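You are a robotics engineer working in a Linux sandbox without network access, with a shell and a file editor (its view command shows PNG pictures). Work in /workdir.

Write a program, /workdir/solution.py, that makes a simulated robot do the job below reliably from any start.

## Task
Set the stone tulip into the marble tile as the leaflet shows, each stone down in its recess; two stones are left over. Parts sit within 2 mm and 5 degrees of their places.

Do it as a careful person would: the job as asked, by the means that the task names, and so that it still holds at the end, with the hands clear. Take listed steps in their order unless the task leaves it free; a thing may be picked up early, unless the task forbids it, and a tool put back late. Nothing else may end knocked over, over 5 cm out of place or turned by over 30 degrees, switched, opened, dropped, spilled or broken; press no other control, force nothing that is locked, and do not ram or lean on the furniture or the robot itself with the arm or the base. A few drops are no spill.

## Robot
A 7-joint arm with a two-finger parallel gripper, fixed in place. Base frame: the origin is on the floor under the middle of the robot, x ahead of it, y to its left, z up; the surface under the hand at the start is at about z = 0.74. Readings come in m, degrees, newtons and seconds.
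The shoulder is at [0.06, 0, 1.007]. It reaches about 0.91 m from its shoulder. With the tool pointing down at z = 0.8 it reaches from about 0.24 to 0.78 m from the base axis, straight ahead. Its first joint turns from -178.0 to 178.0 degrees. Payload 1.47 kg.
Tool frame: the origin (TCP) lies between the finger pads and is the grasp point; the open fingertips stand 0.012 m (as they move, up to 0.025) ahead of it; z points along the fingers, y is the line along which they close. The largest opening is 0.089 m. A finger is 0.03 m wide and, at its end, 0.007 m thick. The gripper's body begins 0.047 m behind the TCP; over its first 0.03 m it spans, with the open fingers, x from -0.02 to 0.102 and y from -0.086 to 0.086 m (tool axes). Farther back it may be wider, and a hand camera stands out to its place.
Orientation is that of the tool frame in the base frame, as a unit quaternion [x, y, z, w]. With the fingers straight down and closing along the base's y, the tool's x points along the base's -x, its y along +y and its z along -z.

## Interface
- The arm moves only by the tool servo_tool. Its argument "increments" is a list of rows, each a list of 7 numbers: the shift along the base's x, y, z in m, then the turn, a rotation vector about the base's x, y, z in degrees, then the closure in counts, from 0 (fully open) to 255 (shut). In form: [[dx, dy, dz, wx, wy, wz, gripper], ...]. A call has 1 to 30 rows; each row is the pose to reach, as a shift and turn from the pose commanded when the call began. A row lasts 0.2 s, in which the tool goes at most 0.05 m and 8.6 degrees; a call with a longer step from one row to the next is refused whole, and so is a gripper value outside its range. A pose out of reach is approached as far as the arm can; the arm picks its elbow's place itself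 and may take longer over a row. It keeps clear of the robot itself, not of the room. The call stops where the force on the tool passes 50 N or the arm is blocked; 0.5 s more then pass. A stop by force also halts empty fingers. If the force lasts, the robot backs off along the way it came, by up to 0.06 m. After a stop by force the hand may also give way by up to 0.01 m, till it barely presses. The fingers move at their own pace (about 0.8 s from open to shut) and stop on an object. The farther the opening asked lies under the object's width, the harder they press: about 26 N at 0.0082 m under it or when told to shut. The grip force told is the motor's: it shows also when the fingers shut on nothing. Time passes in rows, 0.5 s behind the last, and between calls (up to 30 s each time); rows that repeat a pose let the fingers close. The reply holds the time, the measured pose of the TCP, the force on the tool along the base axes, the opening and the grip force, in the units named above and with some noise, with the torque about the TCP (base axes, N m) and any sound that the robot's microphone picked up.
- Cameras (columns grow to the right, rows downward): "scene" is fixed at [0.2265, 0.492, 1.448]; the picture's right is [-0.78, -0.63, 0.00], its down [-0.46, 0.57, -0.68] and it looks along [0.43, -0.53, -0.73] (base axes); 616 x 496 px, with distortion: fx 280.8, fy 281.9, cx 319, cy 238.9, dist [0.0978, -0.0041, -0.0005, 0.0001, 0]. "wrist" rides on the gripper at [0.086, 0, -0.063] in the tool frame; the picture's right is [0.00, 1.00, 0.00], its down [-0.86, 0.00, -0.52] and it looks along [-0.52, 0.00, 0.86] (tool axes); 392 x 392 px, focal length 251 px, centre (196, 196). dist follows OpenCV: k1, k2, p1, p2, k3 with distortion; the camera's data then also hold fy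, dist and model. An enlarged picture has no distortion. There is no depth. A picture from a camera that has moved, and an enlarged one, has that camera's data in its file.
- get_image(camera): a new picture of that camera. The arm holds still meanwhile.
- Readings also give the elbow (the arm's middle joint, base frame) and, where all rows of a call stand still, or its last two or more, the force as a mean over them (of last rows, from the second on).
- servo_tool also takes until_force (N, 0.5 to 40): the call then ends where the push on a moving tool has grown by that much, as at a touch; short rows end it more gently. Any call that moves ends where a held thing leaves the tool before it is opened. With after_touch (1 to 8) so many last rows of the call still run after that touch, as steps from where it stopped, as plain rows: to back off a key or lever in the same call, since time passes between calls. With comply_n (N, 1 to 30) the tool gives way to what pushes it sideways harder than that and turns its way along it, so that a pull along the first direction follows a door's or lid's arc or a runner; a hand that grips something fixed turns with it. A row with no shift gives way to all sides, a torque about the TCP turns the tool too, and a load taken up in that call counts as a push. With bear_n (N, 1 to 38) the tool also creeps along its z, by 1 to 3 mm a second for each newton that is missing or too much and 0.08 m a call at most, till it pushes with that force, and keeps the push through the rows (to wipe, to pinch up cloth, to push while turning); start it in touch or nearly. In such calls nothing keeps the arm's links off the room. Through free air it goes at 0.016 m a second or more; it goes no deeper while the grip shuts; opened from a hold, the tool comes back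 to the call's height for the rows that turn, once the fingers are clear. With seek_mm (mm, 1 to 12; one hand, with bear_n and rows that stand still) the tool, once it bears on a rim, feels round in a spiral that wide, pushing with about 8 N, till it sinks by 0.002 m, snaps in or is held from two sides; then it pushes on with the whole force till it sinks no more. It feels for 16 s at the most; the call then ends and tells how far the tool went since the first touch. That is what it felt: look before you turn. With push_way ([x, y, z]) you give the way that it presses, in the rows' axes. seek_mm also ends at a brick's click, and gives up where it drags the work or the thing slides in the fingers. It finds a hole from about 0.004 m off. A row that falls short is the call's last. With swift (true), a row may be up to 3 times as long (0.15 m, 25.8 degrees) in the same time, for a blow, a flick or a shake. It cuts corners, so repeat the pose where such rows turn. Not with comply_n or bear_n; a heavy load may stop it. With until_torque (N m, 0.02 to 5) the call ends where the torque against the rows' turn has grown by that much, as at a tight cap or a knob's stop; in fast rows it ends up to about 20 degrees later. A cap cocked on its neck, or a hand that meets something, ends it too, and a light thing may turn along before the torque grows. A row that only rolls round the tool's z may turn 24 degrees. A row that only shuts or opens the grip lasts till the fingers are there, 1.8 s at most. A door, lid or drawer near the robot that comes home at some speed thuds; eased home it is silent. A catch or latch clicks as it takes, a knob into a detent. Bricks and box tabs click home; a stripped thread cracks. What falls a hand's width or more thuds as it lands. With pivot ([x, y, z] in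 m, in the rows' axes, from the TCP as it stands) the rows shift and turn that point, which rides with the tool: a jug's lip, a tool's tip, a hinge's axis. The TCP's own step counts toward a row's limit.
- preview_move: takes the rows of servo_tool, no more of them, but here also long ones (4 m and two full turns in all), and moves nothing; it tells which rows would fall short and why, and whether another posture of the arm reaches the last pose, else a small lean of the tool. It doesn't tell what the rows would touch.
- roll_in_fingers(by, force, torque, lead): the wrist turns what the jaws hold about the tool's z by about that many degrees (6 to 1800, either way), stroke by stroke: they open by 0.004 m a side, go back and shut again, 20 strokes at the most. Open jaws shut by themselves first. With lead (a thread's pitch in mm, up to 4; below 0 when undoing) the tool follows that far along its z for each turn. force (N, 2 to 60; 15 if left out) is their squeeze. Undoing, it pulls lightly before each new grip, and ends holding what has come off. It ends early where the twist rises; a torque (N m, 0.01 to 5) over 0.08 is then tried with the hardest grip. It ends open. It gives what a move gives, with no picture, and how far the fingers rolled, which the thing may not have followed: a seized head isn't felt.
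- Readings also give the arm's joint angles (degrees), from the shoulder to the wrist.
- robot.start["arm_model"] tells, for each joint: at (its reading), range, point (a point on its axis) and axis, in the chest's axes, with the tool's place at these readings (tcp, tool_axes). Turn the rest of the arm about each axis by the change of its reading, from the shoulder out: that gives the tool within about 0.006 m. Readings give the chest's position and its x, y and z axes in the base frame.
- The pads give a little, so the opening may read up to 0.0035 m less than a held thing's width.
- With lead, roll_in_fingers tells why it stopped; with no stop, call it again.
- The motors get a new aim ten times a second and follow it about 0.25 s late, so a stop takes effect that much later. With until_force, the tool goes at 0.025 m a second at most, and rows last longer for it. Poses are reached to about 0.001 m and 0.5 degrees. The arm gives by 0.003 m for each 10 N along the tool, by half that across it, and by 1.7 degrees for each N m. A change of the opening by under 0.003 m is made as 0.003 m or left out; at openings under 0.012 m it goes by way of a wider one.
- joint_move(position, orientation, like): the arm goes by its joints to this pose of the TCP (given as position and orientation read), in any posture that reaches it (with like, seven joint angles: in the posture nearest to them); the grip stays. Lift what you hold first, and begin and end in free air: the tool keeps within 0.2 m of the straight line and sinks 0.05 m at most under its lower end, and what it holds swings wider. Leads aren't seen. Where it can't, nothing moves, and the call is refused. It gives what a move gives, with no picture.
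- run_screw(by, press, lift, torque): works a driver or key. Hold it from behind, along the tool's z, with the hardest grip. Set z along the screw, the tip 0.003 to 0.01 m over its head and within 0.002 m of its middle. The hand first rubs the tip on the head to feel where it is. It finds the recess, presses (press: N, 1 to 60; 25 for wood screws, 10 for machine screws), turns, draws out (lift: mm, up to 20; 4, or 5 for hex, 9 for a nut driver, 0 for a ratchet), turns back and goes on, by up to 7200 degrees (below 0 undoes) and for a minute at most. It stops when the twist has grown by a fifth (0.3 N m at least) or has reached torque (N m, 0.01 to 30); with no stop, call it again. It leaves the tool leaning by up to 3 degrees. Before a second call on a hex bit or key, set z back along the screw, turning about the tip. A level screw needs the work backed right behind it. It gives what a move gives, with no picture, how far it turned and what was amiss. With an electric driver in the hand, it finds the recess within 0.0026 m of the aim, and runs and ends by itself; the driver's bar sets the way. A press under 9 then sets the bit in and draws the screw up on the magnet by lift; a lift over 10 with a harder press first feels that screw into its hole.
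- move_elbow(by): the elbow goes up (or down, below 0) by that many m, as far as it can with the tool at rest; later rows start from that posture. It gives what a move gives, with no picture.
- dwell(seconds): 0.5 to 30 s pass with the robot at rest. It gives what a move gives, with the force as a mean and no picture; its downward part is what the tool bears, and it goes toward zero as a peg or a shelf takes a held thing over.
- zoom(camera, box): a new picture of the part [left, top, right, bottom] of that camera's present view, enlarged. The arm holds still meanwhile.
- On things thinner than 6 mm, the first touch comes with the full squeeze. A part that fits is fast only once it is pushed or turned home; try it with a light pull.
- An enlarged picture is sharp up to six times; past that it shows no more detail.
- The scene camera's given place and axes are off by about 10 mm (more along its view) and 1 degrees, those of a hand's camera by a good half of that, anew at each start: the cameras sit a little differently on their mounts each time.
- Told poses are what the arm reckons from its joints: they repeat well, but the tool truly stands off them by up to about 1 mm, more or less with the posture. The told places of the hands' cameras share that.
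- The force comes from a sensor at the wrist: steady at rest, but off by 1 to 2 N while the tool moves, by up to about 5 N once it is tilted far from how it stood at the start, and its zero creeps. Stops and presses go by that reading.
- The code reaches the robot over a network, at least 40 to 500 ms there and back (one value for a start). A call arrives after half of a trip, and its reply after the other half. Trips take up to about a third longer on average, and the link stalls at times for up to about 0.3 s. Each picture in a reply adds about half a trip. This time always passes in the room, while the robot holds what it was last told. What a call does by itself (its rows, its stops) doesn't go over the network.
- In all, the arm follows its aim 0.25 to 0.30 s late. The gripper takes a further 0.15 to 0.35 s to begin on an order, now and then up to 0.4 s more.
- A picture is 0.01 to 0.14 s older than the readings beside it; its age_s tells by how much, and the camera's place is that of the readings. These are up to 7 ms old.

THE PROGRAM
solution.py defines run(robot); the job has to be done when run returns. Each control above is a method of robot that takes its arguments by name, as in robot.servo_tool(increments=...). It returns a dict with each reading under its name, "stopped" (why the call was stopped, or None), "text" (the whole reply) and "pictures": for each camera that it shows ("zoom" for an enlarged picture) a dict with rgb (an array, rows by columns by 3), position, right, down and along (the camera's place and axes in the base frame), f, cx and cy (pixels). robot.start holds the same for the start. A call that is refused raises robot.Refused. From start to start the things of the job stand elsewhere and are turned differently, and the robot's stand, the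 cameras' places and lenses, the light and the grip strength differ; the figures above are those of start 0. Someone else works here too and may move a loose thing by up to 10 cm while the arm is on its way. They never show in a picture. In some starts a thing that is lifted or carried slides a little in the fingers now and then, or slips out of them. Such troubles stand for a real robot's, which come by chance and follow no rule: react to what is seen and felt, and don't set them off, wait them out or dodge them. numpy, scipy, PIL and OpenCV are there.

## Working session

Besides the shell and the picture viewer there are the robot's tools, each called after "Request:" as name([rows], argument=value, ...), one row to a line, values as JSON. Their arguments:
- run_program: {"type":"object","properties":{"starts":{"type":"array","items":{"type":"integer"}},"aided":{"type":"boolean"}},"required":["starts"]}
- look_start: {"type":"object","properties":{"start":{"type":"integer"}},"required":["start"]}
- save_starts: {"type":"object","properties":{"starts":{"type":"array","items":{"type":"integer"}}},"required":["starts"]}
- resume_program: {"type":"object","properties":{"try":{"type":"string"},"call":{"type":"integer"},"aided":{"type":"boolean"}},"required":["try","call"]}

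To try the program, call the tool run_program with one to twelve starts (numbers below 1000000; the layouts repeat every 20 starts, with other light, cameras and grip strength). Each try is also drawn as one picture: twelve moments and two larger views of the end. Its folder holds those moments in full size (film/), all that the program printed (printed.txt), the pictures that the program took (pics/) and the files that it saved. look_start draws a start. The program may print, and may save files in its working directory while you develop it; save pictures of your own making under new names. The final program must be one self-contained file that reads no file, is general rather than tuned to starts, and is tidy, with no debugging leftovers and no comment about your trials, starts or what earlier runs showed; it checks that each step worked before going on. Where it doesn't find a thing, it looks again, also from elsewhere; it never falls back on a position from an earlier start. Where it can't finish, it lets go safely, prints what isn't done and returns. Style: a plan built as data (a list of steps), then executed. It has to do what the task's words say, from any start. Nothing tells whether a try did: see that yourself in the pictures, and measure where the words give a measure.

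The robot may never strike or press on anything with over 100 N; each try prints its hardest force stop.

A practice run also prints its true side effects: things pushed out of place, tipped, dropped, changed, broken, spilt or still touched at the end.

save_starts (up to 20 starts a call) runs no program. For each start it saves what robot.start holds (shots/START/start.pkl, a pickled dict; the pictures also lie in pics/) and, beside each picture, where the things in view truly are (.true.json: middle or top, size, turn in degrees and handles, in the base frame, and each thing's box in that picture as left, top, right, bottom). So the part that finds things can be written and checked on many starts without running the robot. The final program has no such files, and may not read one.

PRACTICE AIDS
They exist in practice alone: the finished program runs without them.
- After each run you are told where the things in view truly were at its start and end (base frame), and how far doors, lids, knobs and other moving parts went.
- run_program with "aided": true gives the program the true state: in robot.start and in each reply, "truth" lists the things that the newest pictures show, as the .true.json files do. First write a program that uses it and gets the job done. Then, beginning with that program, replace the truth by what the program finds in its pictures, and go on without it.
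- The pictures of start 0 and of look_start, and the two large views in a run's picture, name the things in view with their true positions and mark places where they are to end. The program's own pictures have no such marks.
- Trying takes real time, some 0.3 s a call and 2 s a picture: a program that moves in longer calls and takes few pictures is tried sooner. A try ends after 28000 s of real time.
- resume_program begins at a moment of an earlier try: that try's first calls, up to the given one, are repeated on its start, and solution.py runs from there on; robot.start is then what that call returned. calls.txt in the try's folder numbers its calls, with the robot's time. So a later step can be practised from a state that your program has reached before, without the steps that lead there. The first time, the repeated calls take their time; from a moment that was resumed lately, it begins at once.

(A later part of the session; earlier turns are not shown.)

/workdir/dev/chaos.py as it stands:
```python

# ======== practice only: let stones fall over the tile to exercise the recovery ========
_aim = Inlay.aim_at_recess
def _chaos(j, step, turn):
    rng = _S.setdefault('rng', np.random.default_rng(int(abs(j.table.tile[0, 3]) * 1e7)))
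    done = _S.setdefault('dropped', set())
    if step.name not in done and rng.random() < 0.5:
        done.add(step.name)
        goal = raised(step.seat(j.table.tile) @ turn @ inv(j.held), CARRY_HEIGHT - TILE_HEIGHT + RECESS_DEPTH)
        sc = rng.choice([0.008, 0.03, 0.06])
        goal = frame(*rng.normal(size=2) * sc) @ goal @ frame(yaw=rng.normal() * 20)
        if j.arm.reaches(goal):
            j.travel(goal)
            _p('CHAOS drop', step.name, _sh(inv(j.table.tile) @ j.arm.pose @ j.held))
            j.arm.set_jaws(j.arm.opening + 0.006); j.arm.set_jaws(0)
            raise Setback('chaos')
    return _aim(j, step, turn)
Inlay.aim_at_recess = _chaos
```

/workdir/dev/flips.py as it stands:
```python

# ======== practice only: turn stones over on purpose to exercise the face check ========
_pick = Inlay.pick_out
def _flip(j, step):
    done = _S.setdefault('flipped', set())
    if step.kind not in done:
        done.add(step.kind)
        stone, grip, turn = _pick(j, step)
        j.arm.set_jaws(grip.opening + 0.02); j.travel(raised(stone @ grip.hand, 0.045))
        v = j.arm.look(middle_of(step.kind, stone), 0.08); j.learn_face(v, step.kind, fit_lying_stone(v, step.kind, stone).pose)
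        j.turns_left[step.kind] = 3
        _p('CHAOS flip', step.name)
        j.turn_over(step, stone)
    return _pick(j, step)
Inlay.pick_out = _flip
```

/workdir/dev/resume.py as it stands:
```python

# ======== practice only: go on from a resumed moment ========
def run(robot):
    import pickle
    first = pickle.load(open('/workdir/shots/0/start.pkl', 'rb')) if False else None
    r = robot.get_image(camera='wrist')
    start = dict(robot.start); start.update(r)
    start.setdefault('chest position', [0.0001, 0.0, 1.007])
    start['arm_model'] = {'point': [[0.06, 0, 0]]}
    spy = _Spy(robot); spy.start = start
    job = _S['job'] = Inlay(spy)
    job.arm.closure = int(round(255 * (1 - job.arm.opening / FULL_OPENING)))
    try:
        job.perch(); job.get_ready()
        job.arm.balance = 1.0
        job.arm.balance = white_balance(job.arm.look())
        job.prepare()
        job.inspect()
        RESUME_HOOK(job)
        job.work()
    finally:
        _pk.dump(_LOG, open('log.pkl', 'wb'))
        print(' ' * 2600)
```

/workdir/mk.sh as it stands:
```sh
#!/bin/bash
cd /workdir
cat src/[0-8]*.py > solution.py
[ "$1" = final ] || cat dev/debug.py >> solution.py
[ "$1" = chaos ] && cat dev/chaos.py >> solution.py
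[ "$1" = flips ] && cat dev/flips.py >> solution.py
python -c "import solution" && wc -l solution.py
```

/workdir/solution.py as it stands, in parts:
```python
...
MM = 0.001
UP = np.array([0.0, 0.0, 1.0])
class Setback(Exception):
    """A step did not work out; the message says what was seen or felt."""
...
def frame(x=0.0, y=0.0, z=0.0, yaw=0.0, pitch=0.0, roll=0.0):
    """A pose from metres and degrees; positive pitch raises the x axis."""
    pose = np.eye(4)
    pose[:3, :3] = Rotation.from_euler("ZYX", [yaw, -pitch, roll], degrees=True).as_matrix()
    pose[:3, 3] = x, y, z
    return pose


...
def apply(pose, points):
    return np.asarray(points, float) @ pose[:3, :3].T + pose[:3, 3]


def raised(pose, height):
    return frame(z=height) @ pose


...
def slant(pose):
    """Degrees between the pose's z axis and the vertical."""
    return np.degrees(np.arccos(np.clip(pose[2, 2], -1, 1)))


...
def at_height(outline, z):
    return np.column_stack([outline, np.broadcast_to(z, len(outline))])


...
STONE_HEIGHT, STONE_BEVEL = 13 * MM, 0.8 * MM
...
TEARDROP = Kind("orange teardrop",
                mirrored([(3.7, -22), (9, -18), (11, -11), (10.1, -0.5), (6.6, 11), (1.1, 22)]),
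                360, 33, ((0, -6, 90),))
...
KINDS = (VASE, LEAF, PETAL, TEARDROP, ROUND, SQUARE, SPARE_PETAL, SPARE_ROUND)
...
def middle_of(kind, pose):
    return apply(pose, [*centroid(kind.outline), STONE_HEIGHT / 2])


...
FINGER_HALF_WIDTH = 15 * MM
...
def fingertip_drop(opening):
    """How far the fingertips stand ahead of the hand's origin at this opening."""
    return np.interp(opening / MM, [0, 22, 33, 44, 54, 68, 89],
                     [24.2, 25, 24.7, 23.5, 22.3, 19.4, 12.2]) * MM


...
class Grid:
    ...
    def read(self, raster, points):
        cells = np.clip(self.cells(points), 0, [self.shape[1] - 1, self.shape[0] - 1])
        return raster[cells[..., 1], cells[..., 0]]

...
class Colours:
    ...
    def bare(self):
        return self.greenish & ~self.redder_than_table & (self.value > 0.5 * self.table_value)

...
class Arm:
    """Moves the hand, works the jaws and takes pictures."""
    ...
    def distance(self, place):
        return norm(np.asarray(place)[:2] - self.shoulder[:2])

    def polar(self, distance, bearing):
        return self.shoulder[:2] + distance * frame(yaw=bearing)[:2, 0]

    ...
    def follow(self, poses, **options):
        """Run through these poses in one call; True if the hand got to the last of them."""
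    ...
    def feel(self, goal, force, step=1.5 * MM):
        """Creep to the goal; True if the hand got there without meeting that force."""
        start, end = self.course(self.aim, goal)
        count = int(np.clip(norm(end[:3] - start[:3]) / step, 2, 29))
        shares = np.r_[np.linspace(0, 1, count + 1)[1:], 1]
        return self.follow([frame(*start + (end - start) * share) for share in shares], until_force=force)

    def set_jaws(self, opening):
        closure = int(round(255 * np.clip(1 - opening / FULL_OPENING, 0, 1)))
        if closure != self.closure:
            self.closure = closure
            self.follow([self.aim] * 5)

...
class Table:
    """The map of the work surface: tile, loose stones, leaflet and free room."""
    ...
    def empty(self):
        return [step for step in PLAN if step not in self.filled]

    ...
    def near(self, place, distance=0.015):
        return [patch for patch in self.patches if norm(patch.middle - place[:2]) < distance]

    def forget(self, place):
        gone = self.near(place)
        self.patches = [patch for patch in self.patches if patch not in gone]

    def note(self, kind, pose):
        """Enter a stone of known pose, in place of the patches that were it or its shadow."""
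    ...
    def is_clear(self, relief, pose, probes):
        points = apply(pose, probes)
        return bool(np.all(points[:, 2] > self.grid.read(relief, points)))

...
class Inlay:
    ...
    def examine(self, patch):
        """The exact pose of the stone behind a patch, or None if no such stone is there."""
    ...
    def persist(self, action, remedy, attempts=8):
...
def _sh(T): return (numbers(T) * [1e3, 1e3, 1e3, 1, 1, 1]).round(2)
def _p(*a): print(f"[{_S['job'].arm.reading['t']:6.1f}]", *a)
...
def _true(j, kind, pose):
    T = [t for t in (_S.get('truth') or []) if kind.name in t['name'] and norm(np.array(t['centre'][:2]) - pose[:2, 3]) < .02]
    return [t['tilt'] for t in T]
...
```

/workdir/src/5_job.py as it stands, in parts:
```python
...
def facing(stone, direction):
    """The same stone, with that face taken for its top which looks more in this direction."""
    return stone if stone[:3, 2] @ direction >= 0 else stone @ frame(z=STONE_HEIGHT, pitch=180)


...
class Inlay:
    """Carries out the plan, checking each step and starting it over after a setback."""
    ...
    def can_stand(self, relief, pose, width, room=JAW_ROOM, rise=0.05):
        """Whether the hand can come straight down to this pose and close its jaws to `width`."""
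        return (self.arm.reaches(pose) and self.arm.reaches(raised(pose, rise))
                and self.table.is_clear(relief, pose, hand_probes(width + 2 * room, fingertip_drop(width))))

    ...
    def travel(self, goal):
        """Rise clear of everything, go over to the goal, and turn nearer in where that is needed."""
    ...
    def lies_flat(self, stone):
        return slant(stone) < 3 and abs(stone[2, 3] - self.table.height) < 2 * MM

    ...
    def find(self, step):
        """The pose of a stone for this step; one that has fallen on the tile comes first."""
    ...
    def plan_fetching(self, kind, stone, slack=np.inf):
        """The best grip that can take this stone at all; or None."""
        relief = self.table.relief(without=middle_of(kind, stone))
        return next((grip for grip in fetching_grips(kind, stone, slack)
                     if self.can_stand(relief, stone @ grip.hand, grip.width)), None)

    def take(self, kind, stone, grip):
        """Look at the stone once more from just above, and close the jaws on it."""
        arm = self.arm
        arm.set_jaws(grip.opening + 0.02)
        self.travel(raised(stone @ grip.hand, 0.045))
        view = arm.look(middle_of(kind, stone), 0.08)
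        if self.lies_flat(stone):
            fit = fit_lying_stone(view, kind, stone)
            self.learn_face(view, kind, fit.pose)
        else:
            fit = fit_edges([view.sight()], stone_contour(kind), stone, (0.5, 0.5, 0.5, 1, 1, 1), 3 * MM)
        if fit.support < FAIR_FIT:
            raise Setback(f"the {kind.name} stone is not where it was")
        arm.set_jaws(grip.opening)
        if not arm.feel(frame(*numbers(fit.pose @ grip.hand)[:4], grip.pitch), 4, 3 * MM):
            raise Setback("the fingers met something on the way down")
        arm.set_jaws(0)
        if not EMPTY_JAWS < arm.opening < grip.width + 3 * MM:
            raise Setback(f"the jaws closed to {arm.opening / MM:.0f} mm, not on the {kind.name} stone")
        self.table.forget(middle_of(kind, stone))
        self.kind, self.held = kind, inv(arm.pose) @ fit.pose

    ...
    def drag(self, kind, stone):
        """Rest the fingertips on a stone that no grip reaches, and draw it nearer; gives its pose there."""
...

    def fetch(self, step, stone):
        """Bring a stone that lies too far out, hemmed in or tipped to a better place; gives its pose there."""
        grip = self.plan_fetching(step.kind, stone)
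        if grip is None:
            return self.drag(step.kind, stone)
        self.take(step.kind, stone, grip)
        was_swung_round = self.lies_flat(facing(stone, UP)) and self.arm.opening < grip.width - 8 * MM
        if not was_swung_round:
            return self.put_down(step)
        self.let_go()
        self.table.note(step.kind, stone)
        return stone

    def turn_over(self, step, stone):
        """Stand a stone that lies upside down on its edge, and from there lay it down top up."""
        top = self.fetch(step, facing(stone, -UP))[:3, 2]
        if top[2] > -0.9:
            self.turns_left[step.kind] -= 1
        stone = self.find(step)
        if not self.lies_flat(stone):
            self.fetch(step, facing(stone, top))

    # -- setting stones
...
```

```bash
cd /workdir && diff src_v4/5_job.py src/5_job.py; ls runs | tail -4
```

```text
48,49c48,52
< def fetching_grips(kind, stone):
<     """Grips at any heading and lean that can bring a stone to a better place and attitude, the best first."""
---
> def fetching_grips(kind, stone, slack):
>     """Grips at any heading and lean that can bring a stone to a better place and attitude.
> 
>     The best come first; those that are worse by more than `slack` (about degrees askew) are left out.
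>     """
66,67c69,70
<     for _, *option in sorted(options, key=lambda option: option[0]):
<         yield make_grip(kind, stone, *option)
---
>     options.sort(key=lambda option: option[0])
>     return (make_grip(kind, stone, *option) for flaw, *option in options if flaw <= options[0][0] + slack)
340a344,349
>     def plan_fetching(self, kind, stone, slack=np.inf):
>         """The best grip that can take this stone at all; or None."""
>         relief = self.table.relief(without=middle_of(kind, stone))
>         return next((grip for grip in fetching_grips(kind, stone, slack)
>                      if self.can_stand(relief, stone @ grip.hand, grip.width)), None)
> 
408a418,439
>     def drag(self, kind, stone):
>         """Rest the fingertips on a stone that no grip reaches, and draw it nearer; gives its pose there."""
>         arm, table = self.arm, self.table
>         top = apply(stone, at_height(0.85 * kind.outline, STONE_HEIGHT))
>         relief = table.relief(without=middle_of(kind, stone))
>         poses = [frame(*spot, arm.bearing(spot) + twist, pitch) @ frame(FINGER_HALF_WIDTH, 0, fingertip_drop(0))
>                  for spot in np.linspace(top.mean(0), min(top, key=arm.distance), 8)
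>                  for twist in (0, 20, -20) for pitch in (45, 55, 60)]
>         pose = next((pose for pose in poses if self.can_stand(relief, pose, 0, 0)), None)
>         if pose is None or not self.lies_flat(stone):
>             raise Setback(f"the {kind.name} stone can't be reached")
>         self.travel(raised(pose, 0.03))
>         arm.set_jaws(0)
>         if arm.feel(raised(pose, -6 * MM), 3, MM):
>             raise Setback(f"the fingers did not meet the {kind.name} stone")
>         way = -0.05 * frame(yaw=arm.bearing(stone[:3, 3]))[:3, 0]
>         arm.follow([frame(*step) @ arm.aim for step in np.linspace(0, way, 25)], bear_n=5, push_way=[0, 0, -1])
>         table.forget(middle_of(kind, stone))
>         stone = frame(*way) @ stone
>         table.note(kind, stone)
>         return stone
> 
411,413c442
<         relief = self.table.relief(without=middle_of(step.kind, stone))
<         grip = next((grip for grip in fetching_grips(step.kind, stone)
<                      if self.can_stand(relief, stone @ grip.hand, grip.width)), None)
---
>         grip = self.plan_fetching(step.kind, stone)
415c444
<             raise Setback(f"the {step.kind.name} stone can't be reached")
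---
>             return self.drag(step.kind, stone)
426d454
<         self.turns_left[step.kind] -= 1
427a456,457
>         if top[2] > -0.9:
>             self.turns_left[step.kind] -= 1
496c526,527
<             if self.is_upside_down(step.kind, stone):
---
>             upside_down = self.is_upside_down(step.kind, stone)
>             if upside_down and self.plan_fetching(step.kind, facing(stone, -UP), slack=20):
498c529
<             elif plan := self.plan_setting(step, stone):
---
>             elif not upside_down and (plan := self.plan_setting(step, stone)):
035_start206
036_start206
037_start206
038_start206
```

```bash
cd /workdir && python - <<'E'
p='src/5_job.py'
s=open(p).read()
a=s.index('    def drag(self, kind, stone):'); b=s.index('    def fetch(self, step, stone):')
s=s[:a]+'''    def drag(self, kind, stone):
        """Rest the fingertips on a stone that no grip reaches, and draw it nearer; gives its pose there."""
        arm = self.arm
        plan = self.lies_flat(stone) and self.plan_dragging(kind, stone)
        if not plan:
            raise Setback(f"the {kind.name} stone can't be reached")
        pose, shifts = plan
        self.travel(raised(pose, 0.03))
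        arm.set_jaws(0)
        if arm.feel(raised(pose, -6 * MM), 3, MM):
            raise Setback(f"the fingers did not meet the {kind.name} stone")
        arm.follow([shift @ arm.aim for shift in shifts], bear_n=5, push_way=[0, 0, -1])
        self.table.forget(middle_of(kind, stone))
        self.table.note(kind, shifts[-1] @ stone)
        return shifts[-1] @ stone

'''+s[b:]
s=s.replace('''    def take(self, kind, stone, grip):
''','''    def plan_dragging(self, kind, stone):
        """A pose with the fingertips on a flat stone, and the shifts along a free way from there; or None."""
        arm, table = self.arm, self.table
        middle = middle_of(kind, stone)
        relief, bearing = table.relief(without=middle), arm.bearing(middle)
        top = apply(stone, at_height(0.85 * kind.outline, STONE_HEIGHT))
        poses = [frame(*spot, bearing + twist, pitch) @ frame(FINGER_HALF_WIDTH, 0, fingertip_drop(0))
                 for spot in np.linspace(top.mean(0), min(top, key=arm.distance), 8)
                 for twist in (0, 20, -20) for pitch in (45, 55, 60)]
        for swerve in sorted(range(-150, 181, 30), key=abs):
            way = apply(frame(yaw=bearing + swerve), [-0.05, 0, 0])
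            shifts = [frame(*shift) for shift in np.linspace(0, way, 25)]
            if table.grid.read(table.bare, middle + way) and all(
                    table.is_clear(relief, shift @ stone, at_height(kind.outline, MM)) for shift in shifts[4:]):
                for pose in poses:
                    if all(self.can_stand(relief, shift @ pose, 0, 0) for shift in shifts[::6]):
                        return pose, shifts
        return None

    def take(self, kind, stone, grip):
''')
s=s.replace('''        top = self.fetch(step, facing(stone, -UP))[:3, 2]
        if top[2] > -0.9:
            self.turns_left[step.kind] -= 1
        stone = self.find(step)
        if not self.lies_flat(stone):
            self.fetch(step, facing(stone, top))
''','''        stood = self.fetch(step, facing(stone, -UP))
        if slant(stood) < 135:
            self.turns_left[step.kind] -= 1
            stone = self.find(step)
            if not self.lies_flat(stone):
                self.fetch(step, facing(stone, stood[:3, 2]))
''')
open(p,'w').write(s)
E
./mk.sh && awk 'length>120' src/*.py; python - <<'E'
import solution as S, numpy as np, time
from solution import *
arm=Arm.__new__(Arm); arm.shoulder=np.array([.06,0,1.007])
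job=Inlay.__new__(Inlay); job.arm=arm; T=job.table=Table(); T.tile=frame(.55,-.45,.758,0); job.held=None; T.bare[:]=True
print('farthest middle: grip / drag, by the angle of the long axis from radial')
for kind in KINDS[:6]:
    row=[]
    for ang in (0,30,60,90,180):
        def st(r): return frame(*arm.polar(r,20),.74,20+90+ang)
        def lim(f):
            lo,hi=.8,.95
            for _ in range(6):
                m=(lo+hi)/2
                if f(kind,st(m)): lo=m
                else: hi=m
            return lo
        row.append('%.3f/%.3f'%(lim(job.plan_fetching),lim(job.plan_dragging)))
    print(kind.name,row)
print('turning grip missing in open table:')
for kind in KINDS[:6]:
    print(kind.name,[(r,a) for r in (.42,.5,.6) for a in range(0,180,30) if not job.plan_fetching(kind,facing(frame(*arm.polar(r,20),.74,a+3),-UP),slack=20)])
E
```

```text
1680 solution.py
farthest middle: grip / drag, by the angle of the long axis from radial
blue vase ['0.889/0.901', '0.889/0.905', '0.884/0.903', '0.887/0.903', '0.882/0.901']
green leaf ['0.887/0.910', '0.887/0.905', '0.884/0.898', '0.884/0.894', '0.887/0.910']
red petal ['0.887/0.905', '0.887/0.903', '0.884/0.896', '0.884/0.894', '0.887/0.905']
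orange teardrop ['0.880/0.903', '0.882/0.901', '0.887/0.894', '0.884/0.894', '0.894/0.903']
teal round ['0.887/0.894', '0.887/0.894', '0.887/0.894', '0.887/0.894', '0.887/0.894']
purple square ['0.887/0.894', '0.887/0.896', '0.887/0.896', '0.887/0.894', '0.887/0.894']
turning grip missing in open table:
blue vase []
green leaf []
red petal []
orange teardrop []
teal round []
purple square []
```

```bash
cd /workdir && cat dev/resume.py >> solution.py && cat >> solution.py <<'E'
def _true_face(j, kind, stone):
    T = _true(j, kind, stone)
    _p(' TRUE TILT', T, 'turns left', j.turns_left)
    return bool(j.turns_left.get(kind) and j.lies_flat(stone) and T and T[0] > 90)
Inlay.is_upside_down = _true_face
def RESUME_HOOK(job):
    job.turns_left[TEARDROP] = 2
    job.work = lambda: job.persist(partial(job.set_stone, job.table.empty[0]), job.recover, 4)
E
sed -n 320,334p runs/034_start200/calls.txt
```

```text
320 695.5 s zoom
321 698.0 s servo_tool
322 701.7 s servo_tool
323 703.8 s servo_tool
324 706.0 s servo_tool
325 709.0 s servo_tool
326 710.6 s servo_tool
327 711.9 s servo_tool
328 714.1 s servo_tool
329 715.8 s servo_tool
330 721.5 s servo_tool
331 724.3 s servo_tool
332 726.3 s joint_move
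333 726.5 s get_image
334 728.2 s joint_move
```

Request:
resume_program(try="034_start200", call=331, aided=true)

```text
start 200: the program ran to its end; ended at 1049 s after 154 calls; force stops 0; side effects: none; picture: runs/039_start200/film.png
truly, at the start (base frame, m): marble tile middle [0.625, 0.242, 0.749], turned -87.0 degrees; blue vase stone middle [0.45, 0.326, 0.746], turned 45.0 degrees; green leaf stone middle [0.622, 0.026, 0.746], turned 75.0 degrees; green leaf stone middle [0.624, 0.572, 0.746], turned -146.0 degrees; red petal stone middle [0.734, -0.088, 0.746], turned -20.0 degrees; orange teardrop stone middle [0.731, 0.431, 0.747], turned 129.0 degrees; orange teardrop stone middle [0.413, 0.019, 0.747], turned -14.0 degrees; teal round stone middle [0.681, -0.039, 0.746], turned 118.0 degrees; teal round stone middle [0.576, 0.498, 0.746], turned -105.0 degrees; purple square stone middle [0.556, 0.444, 0.746], turned 82.0 degrees; purple square stone middle [0.574, -0.028, 0.746], turned 172.0 degrees
truly, at the end (base frame, m): marble tile middle [0.627, 0.242, 0.749], turned -87.0 degrees; blue vase stone middle [0.559, 0.238, 0.759], turned -87.0 degrees; green leaf stone middle [0.606, 0.285, 0.759], turned 145.0 degrees; green leaf stone middle [0.611, 0.198, 0.759], turned -139.0 degrees; red petal stone middle [0.686, 0.245, 0.759], turned -87.0 degrees; orange teardrop stone middle [0.672, 0.285, 0.76], turned -63.0 degrees; orange teardrop stone middle [0.676, 0.204, 0.76], turned -111.0 degrees; teal round stone middle [0.681, -0.039, 0.746], turned 118.0 degrees; teal round stone middle [0.576, 0.498, 0.746], turned -105.0 degrees; purple square stone middle [0.556, 0.444, 0.746], turned 82.0 degrees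; purple square stone middle [0.574, -0.028, 0.746], turned 172.0 degrees; black round stone middle [0.625, -0.03, 0.746], turned -90.0 degrees; leaflet middle [0.946, 0.321, 0.873], turned -98.0 degrees; yellow petal stone middle [0.72, 0.53, 0.746], turned -75.0 degrees
```

```bash
cd /workdir && grep -v "unwind\|chart" runs/039_start200/printed.txt | cut -c1-200 | head -70
```

```text
[ 724.3]  PERCH [20.9, 9.0, -17.6, 100.7, 2.8, 70.9, -1.8]
[ 784.9] calib 6 [-2.5  -1.14  4.49 -0.2  -0.3   0.92] [626.09 242.17 759.03 -87.38  -0.     0.  ] misfit 0.77 None
[ 797.3]   stop stopped in row 12: the force on the tool changed by as much as was ask err [ 0.3 -0.5 10.4] F [-0.1, 0.5, 0.8] w 0.0096 
[ 797.3] calib 6 [-2.5  -0.98  4.13 -0.2  -0.3   0.92] [626.08 242.15 759.42 -87.38  -0.     0.  ] misfit 0.78 0.7594509090909092
[ 803.9]  pic15 inspect/fit_tile d [-0.1   0.43  0.   -0.06 -0.    0.  ] sup 0.71 
[ 812.9]  pic18 inspect/fit_tile d [ 0.39 -0.43 -0.    0.06  0.    0.  ] sup 0.73 
[ 812.9]  inspected 5 ['right teardrop', 'left round', 'right round']
[ 812.9] STEP right teardrop
[ 820.3]  pic21 lying orange teardrop [ 515.2   149.49  741.2  -142.81   -0.04    0.05] sup 0.75
[ 820.3]  TRUE TILT [180] turns left {Kind(name='orange teardrop', outline=array([[ 0.  , -0.02],
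       [ 0.01, -0.02],
       [ 0.01, -0.01],
       [ 0.01, -0.  ],
       [ 0.01,  0.01],
       [ 0.  ,  0.02],
       [-0.  ,  0.02],
       [-0.01,  0.01],
       [-0.01, -0.  ],
       [-0.01, -0.01],
       [-0.01, -0.02],
       [-0.  , -0.02]]), symmetry=360, hue=33, grips=((0, -6, 90),)): 2}
[ 820.3]  FETCH r 0.479
[ 826.2]  pic22 take d [ 0.37 -0.44 -0.44 -0.25 -0.01  0.04] sup 0.71 
[ 835.1]   stop SHORT err [-3.3 -0.4  0.2] F [-6.7, -0.7, 4.0] w 0.0337 [9.5, 20.5, 8.8, 127.8, -5.5, 32.7, 18.0]
[ 835.1]  took w 0.0337 of 0.0398 grip [  3.85  -3.23  25.94 147.81  -0.06   0.02] pitch 0 r 0.479 q [9.5, 20.5, 8.8, 127.8, -5.5, 32.7, 18.0]
[ 837.3]   stop SHORT err [ 3.8  0.5 -0.1] F [-0.2, 0.6, 0.1] w 0.0229 [9.0, 15.2, 9.5, 126.9, -4.0, 38.3, 16.7]
[ 844.6]   stop stopped in row 17: the force on the tool changed by as much as was ask err [-0.2 -0.1 13.2] F [0.0, 0.7, 0.3] w 0.0226 
[ 846.8]  PUT DOWN [463.9   86.6  769.   -13.1   -0.46  -0.05]
[ 857.6]  pic24 lying orange teardrop [ 466.91   83.95  741.12 -113.8     0.      0.02] sup 0.87
[ 857.6]  TRUE TILT [180] turns left {Kind(name='orange teardrop', outline=array([[ 0.  , -0.02],
       [ 0.01, -0.02],
       [ 0.01, -0.01],
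       [ 0.01, -0.  ],
       [ 0.01,  0.01],
       [ 0.  ,  0.02],
       [-0.  ,  0.02],
       [-0.01,  0.01],
       [-0.01, -0.  ],
       [-0.01, -0.01],
       [-0.01, -0.02],
       [-0.  , -0.02]]), symmetry=360, hue=33, grips=((0, -6, 90),)): 2}
[ 857.6]  TURN_OVER right teardrop
[ 857.6]  FETCH r 0.415
[ 857.6]  GRIP w 44 pitch 55 twist 55 z 1.7
[ 866.4]  pic25 take d [ 1.18 -0.24  0.01  0.14 -0.48  0.06] sup 0.10 
Setback: the orange teardrop stone is not where it was.
[ 870.2]  PERCH [5.5, 8.4, -16.9, 147.8, 87.3, 55.2, -150.6]
[ 906.1]  pic34 recover/inspect/fit_tile d [-0.57  2.2   0.01  1.02 -0.    0.  ] sup 0.89 
[ 906.1]  pic35 recover/inspect/shows_down d [ 0.11  1.65  0.    0.16 -0.   -0.  ] sup 0.62 
[ 906.1]  pic35 recover/inspect/shows_down d [-0.08 -1.03 -0.01 -0.57 -0.01 -0.  ] sup 0.71 
[ 914.7]  pic36 recover/inspect/fit_tile d [ 0.42 -0.45 -0.01  0.01  0.    0.  ] sup 0.89 
[ 914.7]  pic37 recover/inspect/shows_down d [ 0.81  0.49 -0.01 -0.49  0.01  0.01] sup 0.77 
[ 914.7]  inspected 5 ['right teardrop', 'left round', 'right round']
[ 914.7] STEP right teardrop
[ 920.0]  pic38 lying orange teardrop [ 526.03   52.81  741.2  -111.69    0.02    0.01] sup 0.87
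[ 920.0]  TRUE TILT [180] turns left {Kind(name='orange teardrop', outline=array([[ 0.  , -0.02],
       [ 0.01, -0.02],
       [ 0.01, -0.01],
       [ 0.01, -0.  ],
       [ 0.01,  0.01],
       [ 0.  ,  0.02],
       [-0.  ,  0.02],
       [-0.01,  0.01],
       [-0.01, -0.  ],
       [-0.01, -0.01],
       [-0.01, -0.02],
       [-0.  , -0.02]]), symmetry=360, hue=33, grips=((0, -6, 90),)): 2}
[ 920.0]  TURN_OVER right teardrop
[ 920.0]  FETCH r 0.469
[ 920.0]  GRIP w 44 pitch 55 twist 65 z 1.8
```

```bash
cd /workdir && cat > dev/drags.py <<'E'

# ======== practice only: drag every stone once ========
_pick = Inlay.pick_out
def _drag_first(j, step):
    done = _S.setdefault('dragged', set())
    if step.name not in done:
        done.add(step.name)
        stone = j.find(step)
        if j.plan_dragging(step.kind, stone):
            want = j.drag(step.kind, stone)
            patch = j.table.near(middle_of(step.kind, want))[0]
            got = j.examine(patch)
            _p('DRAGTEST', step.name, 'r %.3f' % j.arm.distance(stone[:3, 3]), 'off', None if got is None else _sh(inv(want) @ got))
        else:
            _p('DRAGTEST no plan', step.name)
    return _pick(j, step)
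Inlay.pick_out = _drag_first
E
./mk.sh && cat dev/drags.py >> solution.py
```

```text
1680 solution.py
```

Request:
run_program(starts=[5,7], aided=true)

```text
start 5: the program ran to its end; ended at 1446 s after 634 calls; force stops 0; side effects: none; picture: runs/040_start5/film.png
truly, at the start (base frame, m): marble tile middle [0.589, 0.26, 0.749], turned -1.0 degrees; blue vase stone middle [0.459, 0.404, 0.746], turned 17.0 degrees; green leaf stone middle [0.622, 0.097, 0.746], turned 45.0 degrees; green leaf stone middle [0.535, 0.489, 0.746], turned 46.0 degrees; red petal stone middle [0.893, 0.025, 0.746], turned -161.0 degrees; orange teardrop stone middle [0.657, 0.466, 0.747], turned 61.0 degrees; orange teardrop stone middle [0.441, 0.012, 0.747], turned 110.0 degrees; teal round stone middle [0.741, 0.044, 0.746], turned 131.0 degrees; teal round stone middle [0.366, 0.544, 0.746], turned 68.0 degrees; purple square stone middle [0.627, 0.416, 0.746], turned 77.0 degrees; purple square stone middle [0.436, 0.167, 0.746], turned 38.0 degrees
truly, at the end (base frame, m): marble tile middle [0.589, 0.26, 0.749], turned -1.0 degrees; blue vase stone middle [0.588, 0.192, 0.759], turned -1.0 degrees; green leaf stone middle [0.544, 0.243, 0.759], turned 51.0 degrees; green leaf stone middle [0.632, 0.241, 0.759], turned -53.0 degrees; red petal stone middle [0.59, 0.32, 0.759], turned 179.0 degrees; orange teardrop stone middle [0.549, 0.309, 0.76], turned 23.0 degrees; orange teardrop stone middle [0.63, 0.308, 0.76], turned -25.0 degrees; teal round stone middle [0.681, 0.304, 0.759], turned 157.0 degrees; teal round stone middle [0.499, 0.307, 0.759], turned 44.0 degrees; purple square stone middle [0.672, 0.194, 0.759], turned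 44.0 degrees; purple square stone middle [0.504, 0.197, 0.759], turned 44.0 degrees; black round stone middle [0.625, 0.02, 0.746], turned -90.0 degrees; leaflet middle [0.937, 0.319, 0.873], turned -104.0 degrees; yellow petal stone middle [0.72, 0.58, 0.746], turned -75.0 degrees

start 7: the program ran to its end; ended at 1095 s after 502 calls; force stops 0; side effects: none; picture: runs/040_start7/film.png
truly, at the start (base frame, m): marble tile middle [0.538, 0.043, 0.749], turned -1.0 degrees; blue vase stone middle [0.533, 0.235, 0.746], turned -110.0 degrees; green leaf stone middle [0.764, -0.052, 0.746], turned 117.0 degrees; green leaf stone middle [0.504, 0.352, 0.746], turned -114.0 degrees; red petal stone middle [0.84, -0.286, 0.746], turned -25.0 degrees; orange teardrop stone middle [0.711, 0.087, 0.747], turned 135.0 degrees; orange teardrop stone middle [0.561, -0.379, 0.747], turned 20.0 degrees; teal round stone middle [0.622, -0.229, 0.746], turned -8.0 degrees; teal round stone middle [0.424, 0.286, 0.746], turned 130.0 degrees; purple square stone middle [0.65, 0.268, 0.746], turned -23.0 degrees; purple square stone middle [0.685, -0.202, 0.746], turned 147.0 degrees; black round stone middle [0.625, -0.28, 0.746], turned -90.0 degrees
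truly, at the end (base frame, m): marble tile middle [0.538, 0.043, 0.749], turned -1.0 degrees; blue vase stone middle [0.536, -0.024, 0.759], turned -1.0 degrees; green leaf stone middle [0.493, 0.026, 0.759], turned 51.0 degrees; green leaf stone middle [0.581, 0.025, 0.759], turned -53.0 degrees; red petal stone middle [0.539, 0.103, 0.759], turned -1.0 degrees; orange teardrop stone middle [0.497, 0.092, 0.76], turned 23.0 degrees; orange teardrop stone middle [0.58, 0.091, 0.76], turned -25.0 degrees; teal round stone middle [0.629, 0.088, 0.759], turned 22.0 degrees; teal round stone middle [0.447, 0.091, 0.759], turned 112.0 degrees; purple square stone middle [0.62, -0.023, 0.759], turned -46.0 degrees; purple square stone middle [0.452, -0.019, 0.759], turned 134.0 degrees; black round stone middle [0.625, -0.28, 0.746], turned -90.0 degrees; yellow petal stone middle [0.72, 0.28, 0.746], turned -75.0 degrees; leaflet middle [0.928, 0.005, 0.873], turned -90.0 degrees
```

```bash
cd /workdir && for s in 5 7; do echo == $s; grep -h "DRAGTEST\|DRAGGED\|Setback\|All ten\|Not done\|SOUND" runs/040_start$s/printed.txt | cut -c1-170; done
```

```text
== 5
[ 107.4]  DRAGGED [420.4  367.2  781.1   45.59  45.35  -0.19] [2.3, 1.7, 4.8] [69.8, 32.3, -28.0, 147.0, -14.6, -43.3, 21.2]
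[ 121.2] DRAGTEST vase r 0.568 off [-0.44 -1.35  0.02 -0.11 -0.    0.01]
[ 189.7]  DRAGGED [568.9   89.5  780.9   10.    45.37   0.17] [3.5, 0.2, 4.5] [2.4, 29.5, 8.7, 147.2, 4.2, -42.0, -6.3]
[ 202.4] DRAGTEST left leaf r 0.571 off [-0.95  0.67  0.17 -0.27  0.01  0.02]
[ 267.9]  DRAGGED [497.3  451.   781.2   45.93  45.32  -0.05] [1.8, 1.4, 5.2] [57.0, 39.5, -15.9, 123.5, -16.5, -28.9, 20.9]
[ 281.5] DRAGTEST right leaf r 0.683 off [-0.9  -1.77  0.14 -0.14 -0.    0.  ]
[ 359.1]  DRAGGED [838.2   23.8  780.9    1.36  45.29   0.3 ] [2.3, 0.5, 5.3] [1.5, 57.6, 0.2, 83.8, -0.3, -6.6, 0.4]
[ 375.1] DRAGTEST middle petal r 0.834 off [-0.86  1.45 -0.03  0.24  0.01  0.  ]
Setback: the red petal stone has slid in the jaws.
Setback: the red petal stone is not where it was.
[ 666.4]  DRAGGED [606.   454.8  781.    37.61  45.47  -0.07] [2.6, 0.6, 4.2] [43.6, 47.8, -3.8, 104.2, 2.0, -17.3, 2.5]
[ 682.1] DRAGTEST left teardrop r 0.757 off [ 0.15 -0.11  0.06  0.27  0.    0.01]
[ 802.1]  DRAGGED [430.5   63.   779.5    2.1   55.18  -0.06] [1.4, -0.2, 3.6] [-15.6, 48.1, 31.4, 166.8, 16.4, -88.9, -17.1]
[ 815.0] DRAGTEST right teardrop r 0.382 off [ 1.03  0.22  0.08  1.09  0.03 -0.02]
Setback: the move was stopped in row 6: the held thing left the tool; the commanded pose is now the measured one.
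Setback: the move was stopped in row 7: the held thing left the tool; the commanded pose is now the measured one.
[1042.5]  DRAGGED [338.   497.7  780.9   60.64  45.7    0.01] [1.4, 1.8, 4.9] [71.5, 34.1, -13.1, 136.5, -8.7, -36.1, 12.1]
[1057.2] DRAGTEST left round r 0.624 off [-0.09  0.61  0.09  0.31  0.02 -0.01]
[1122.4]  DRAGGED [687.8   41.6  781.     3.62  45.58  -0.03] [4.1, 0.3, 5.1] [-7.6, 39.9, 16.5, 123.2, 17.6, -29.3, -22.0]
[1136.2] DRAGTEST right round r 0.684 off [ 0.33 -0.18  0.35  1.06 -0.02 -0.02]
Setback: the teal round stone has slid in the jaws.
[1294.4]  DRAGGED [391.7  194.1  781.    24.29  45.26  -0.38] [3.3, -2.0, 5.8] [-12.1, 39.7, 51.1, 167.4, 27.6, -68.7, -28.5]
[1307.5] DRAGTEST left square r 0.413 off [ 2.94 -1.77  0.02 -0.11 -0.02 -0.03]
[1370.3]  DRAGGED [583.1  386.   780.9   36.4   45.57   0.  ] [2.6, 0.8, 4.7] [40.8, 40.9, -6.8, 119.1, -8.5, -25.8, 10.3]
[1383.9] DRAGTEST right square r 0.705 off [ 0.69 -0.2  -0.14  0.44  0.04 -0.  ]
All ten stones are down in their recesses.
== 7
[  98.5]  DRAGGED [485.1  210.   780.7   26.27  45.29   0.06] [2.3, -0.7, 5.2] [48.7, 29.2, -25.1, 154.7, -11.2, -48.0, 16.2]
[ 109.3] DRAGTEST vase r 0.529 off [-0.52 -0.25 -0.04  0.26 -0.01  0.01]
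[ 174.3]  DRAGGED [708.5  -48.3  781.3   -4.24  45.43   0.04] [1.7, -1.9, 4.6] [-8.6, 40.8, 6.7, 119.0, 8.5, -25.4, -10.3]
[ 185.8] DRAGTEST left leaf r 0.705 off [ 0.85  0.89 -0.02 -0.02 -0.01 -0.02]
Setback: the fingers did not meet the green leaf stone.
Setback: the green leaf stone has slid in the jaws.
[ 447.0]  DRAGGED [ 786.7  -266.2   781.4   -20.08   45.16   -0.01] [0.9, -2.1, 4.2] [-19.3, 56.7, 0.6, 85.2, 9.3, -7.0, -8.8]
[ 462.4] DRAGTEST middle petal r 0.830 off [ 0.22  0.58  0.03 -0.08 -0.01  0.03]
Setback: the red petal stone slipped out of the jaws.
[ 626.8]  DRAGGED [676.3  129.1  781.1    8.12  45.    -0.14] [-0.3, -1.4, 5.3] [21.7, 38.8, -9.8, 123.8, -0.2, -26.8, 8.6]
[ 637.9] DRAGTEST left teardrop r 0.657 off [-0.27  0.26 -0.08  0.29  0.   -0.01]
[ 738.7]  DRAGGED [ 517.7  -347.5   781.2   -36.97   45.14   -0.04] [0.2, -2.2, 4.7] [-59.9, 37.1, 29.0, 134.3, 21.6, -36.3, -29.3]
[ 753.7] DRAGTEST right teardrop r 0.629 off [ 0.07  0.32  0.06 -0.08  0.    0.01]
[ 819.2]  DRAGGED [380.3  250.9  782.    38.04  45.05   0.03] [0.7, -1.4, 6.3] [39.1, 23.9, -1.2, 166.9, -0.6, -55.8, 0.7]
[ 830.7] DRAGTEST left round r 0.464 off [ 3.22  2.75 -0.05  0.06  0.01  0.  ]
[ 889.4]  DRAGGED [ 570.6  -207.5   781.4   -22.23   45.18    0.01] [0.6, -1.2, 5.3] [-46.7, 35.5, 30.3, 139.2, 20.0, -39.3, -27.4]
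[ 901.9] DRAGTEST right round r 0.607 off [ 0.35 -0.22  0.04  0.66  0.01  0.01]
[ 962.0]  DRAGGED [ 630.7  -184.5   781.3   -17.73   45.16   -0.23] [0.3, -1.7, 4.1] [-22.7, 35.7, 6.6, 130.3, 6.2, -31.3, -7.8]
[ 973.6] DRAGTEST left square r 0.657 off [-0.45 -0.94 -0.03  0.24  0.    0.  ]
[1032.9]  DRAGGED [600.1  245.3  781.2   24.56  44.97  -0.17] [1.3, -0.8, 5.6] [31.8, 35.3, -9.5, 131.7, -7.7, -31.9, 10.0]
[1043.6] DRAGTEST right square r 0.649 off [ 0.91 -1.22  0.04  0.2   0.01 -0.01]
All ten stones are down in their recesses.
```

```bash
cd /workdir && ./mk.sh final && awk 'length>120' solution.py; grep -n "pickle\|truth\|imwrite\|np.load\|np.save\|time\.sleep\|_S\[" solution.py; python - <<'E'
import ast,re,collections
src=open('solution.py').read()
names=collections.Counter(re.findall(r'[A-Za-z_]\w*',src))
defs=set()
for n in ast.walk(ast.parse(src)):
    if isinstance(n,(ast.FunctionDef,ast.ClassDef)): defs.add(n.name)
    if isinstance(n,ast.Name) and isinstance(n.ctx,ast.Store): defs.add(n.id)
    if isinstance(n,ast.Attribute) and isinstance(n.ctx,ast.Store): defs.add(n.attr)
    if isinstance(n,ast.arg): defs.add(n.arg)
    if isinstance(n,ast.alias): defs.add(n.asname or n.name)
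print('used once:',[d for d in defs if names[d]<2])
E
md5sum solution.py; cp solution.py final_candidate_b.py
```

```text
1603 solution.py
used once: []
24d1243edef16b9477a54189e4a345c3  solution.py
```

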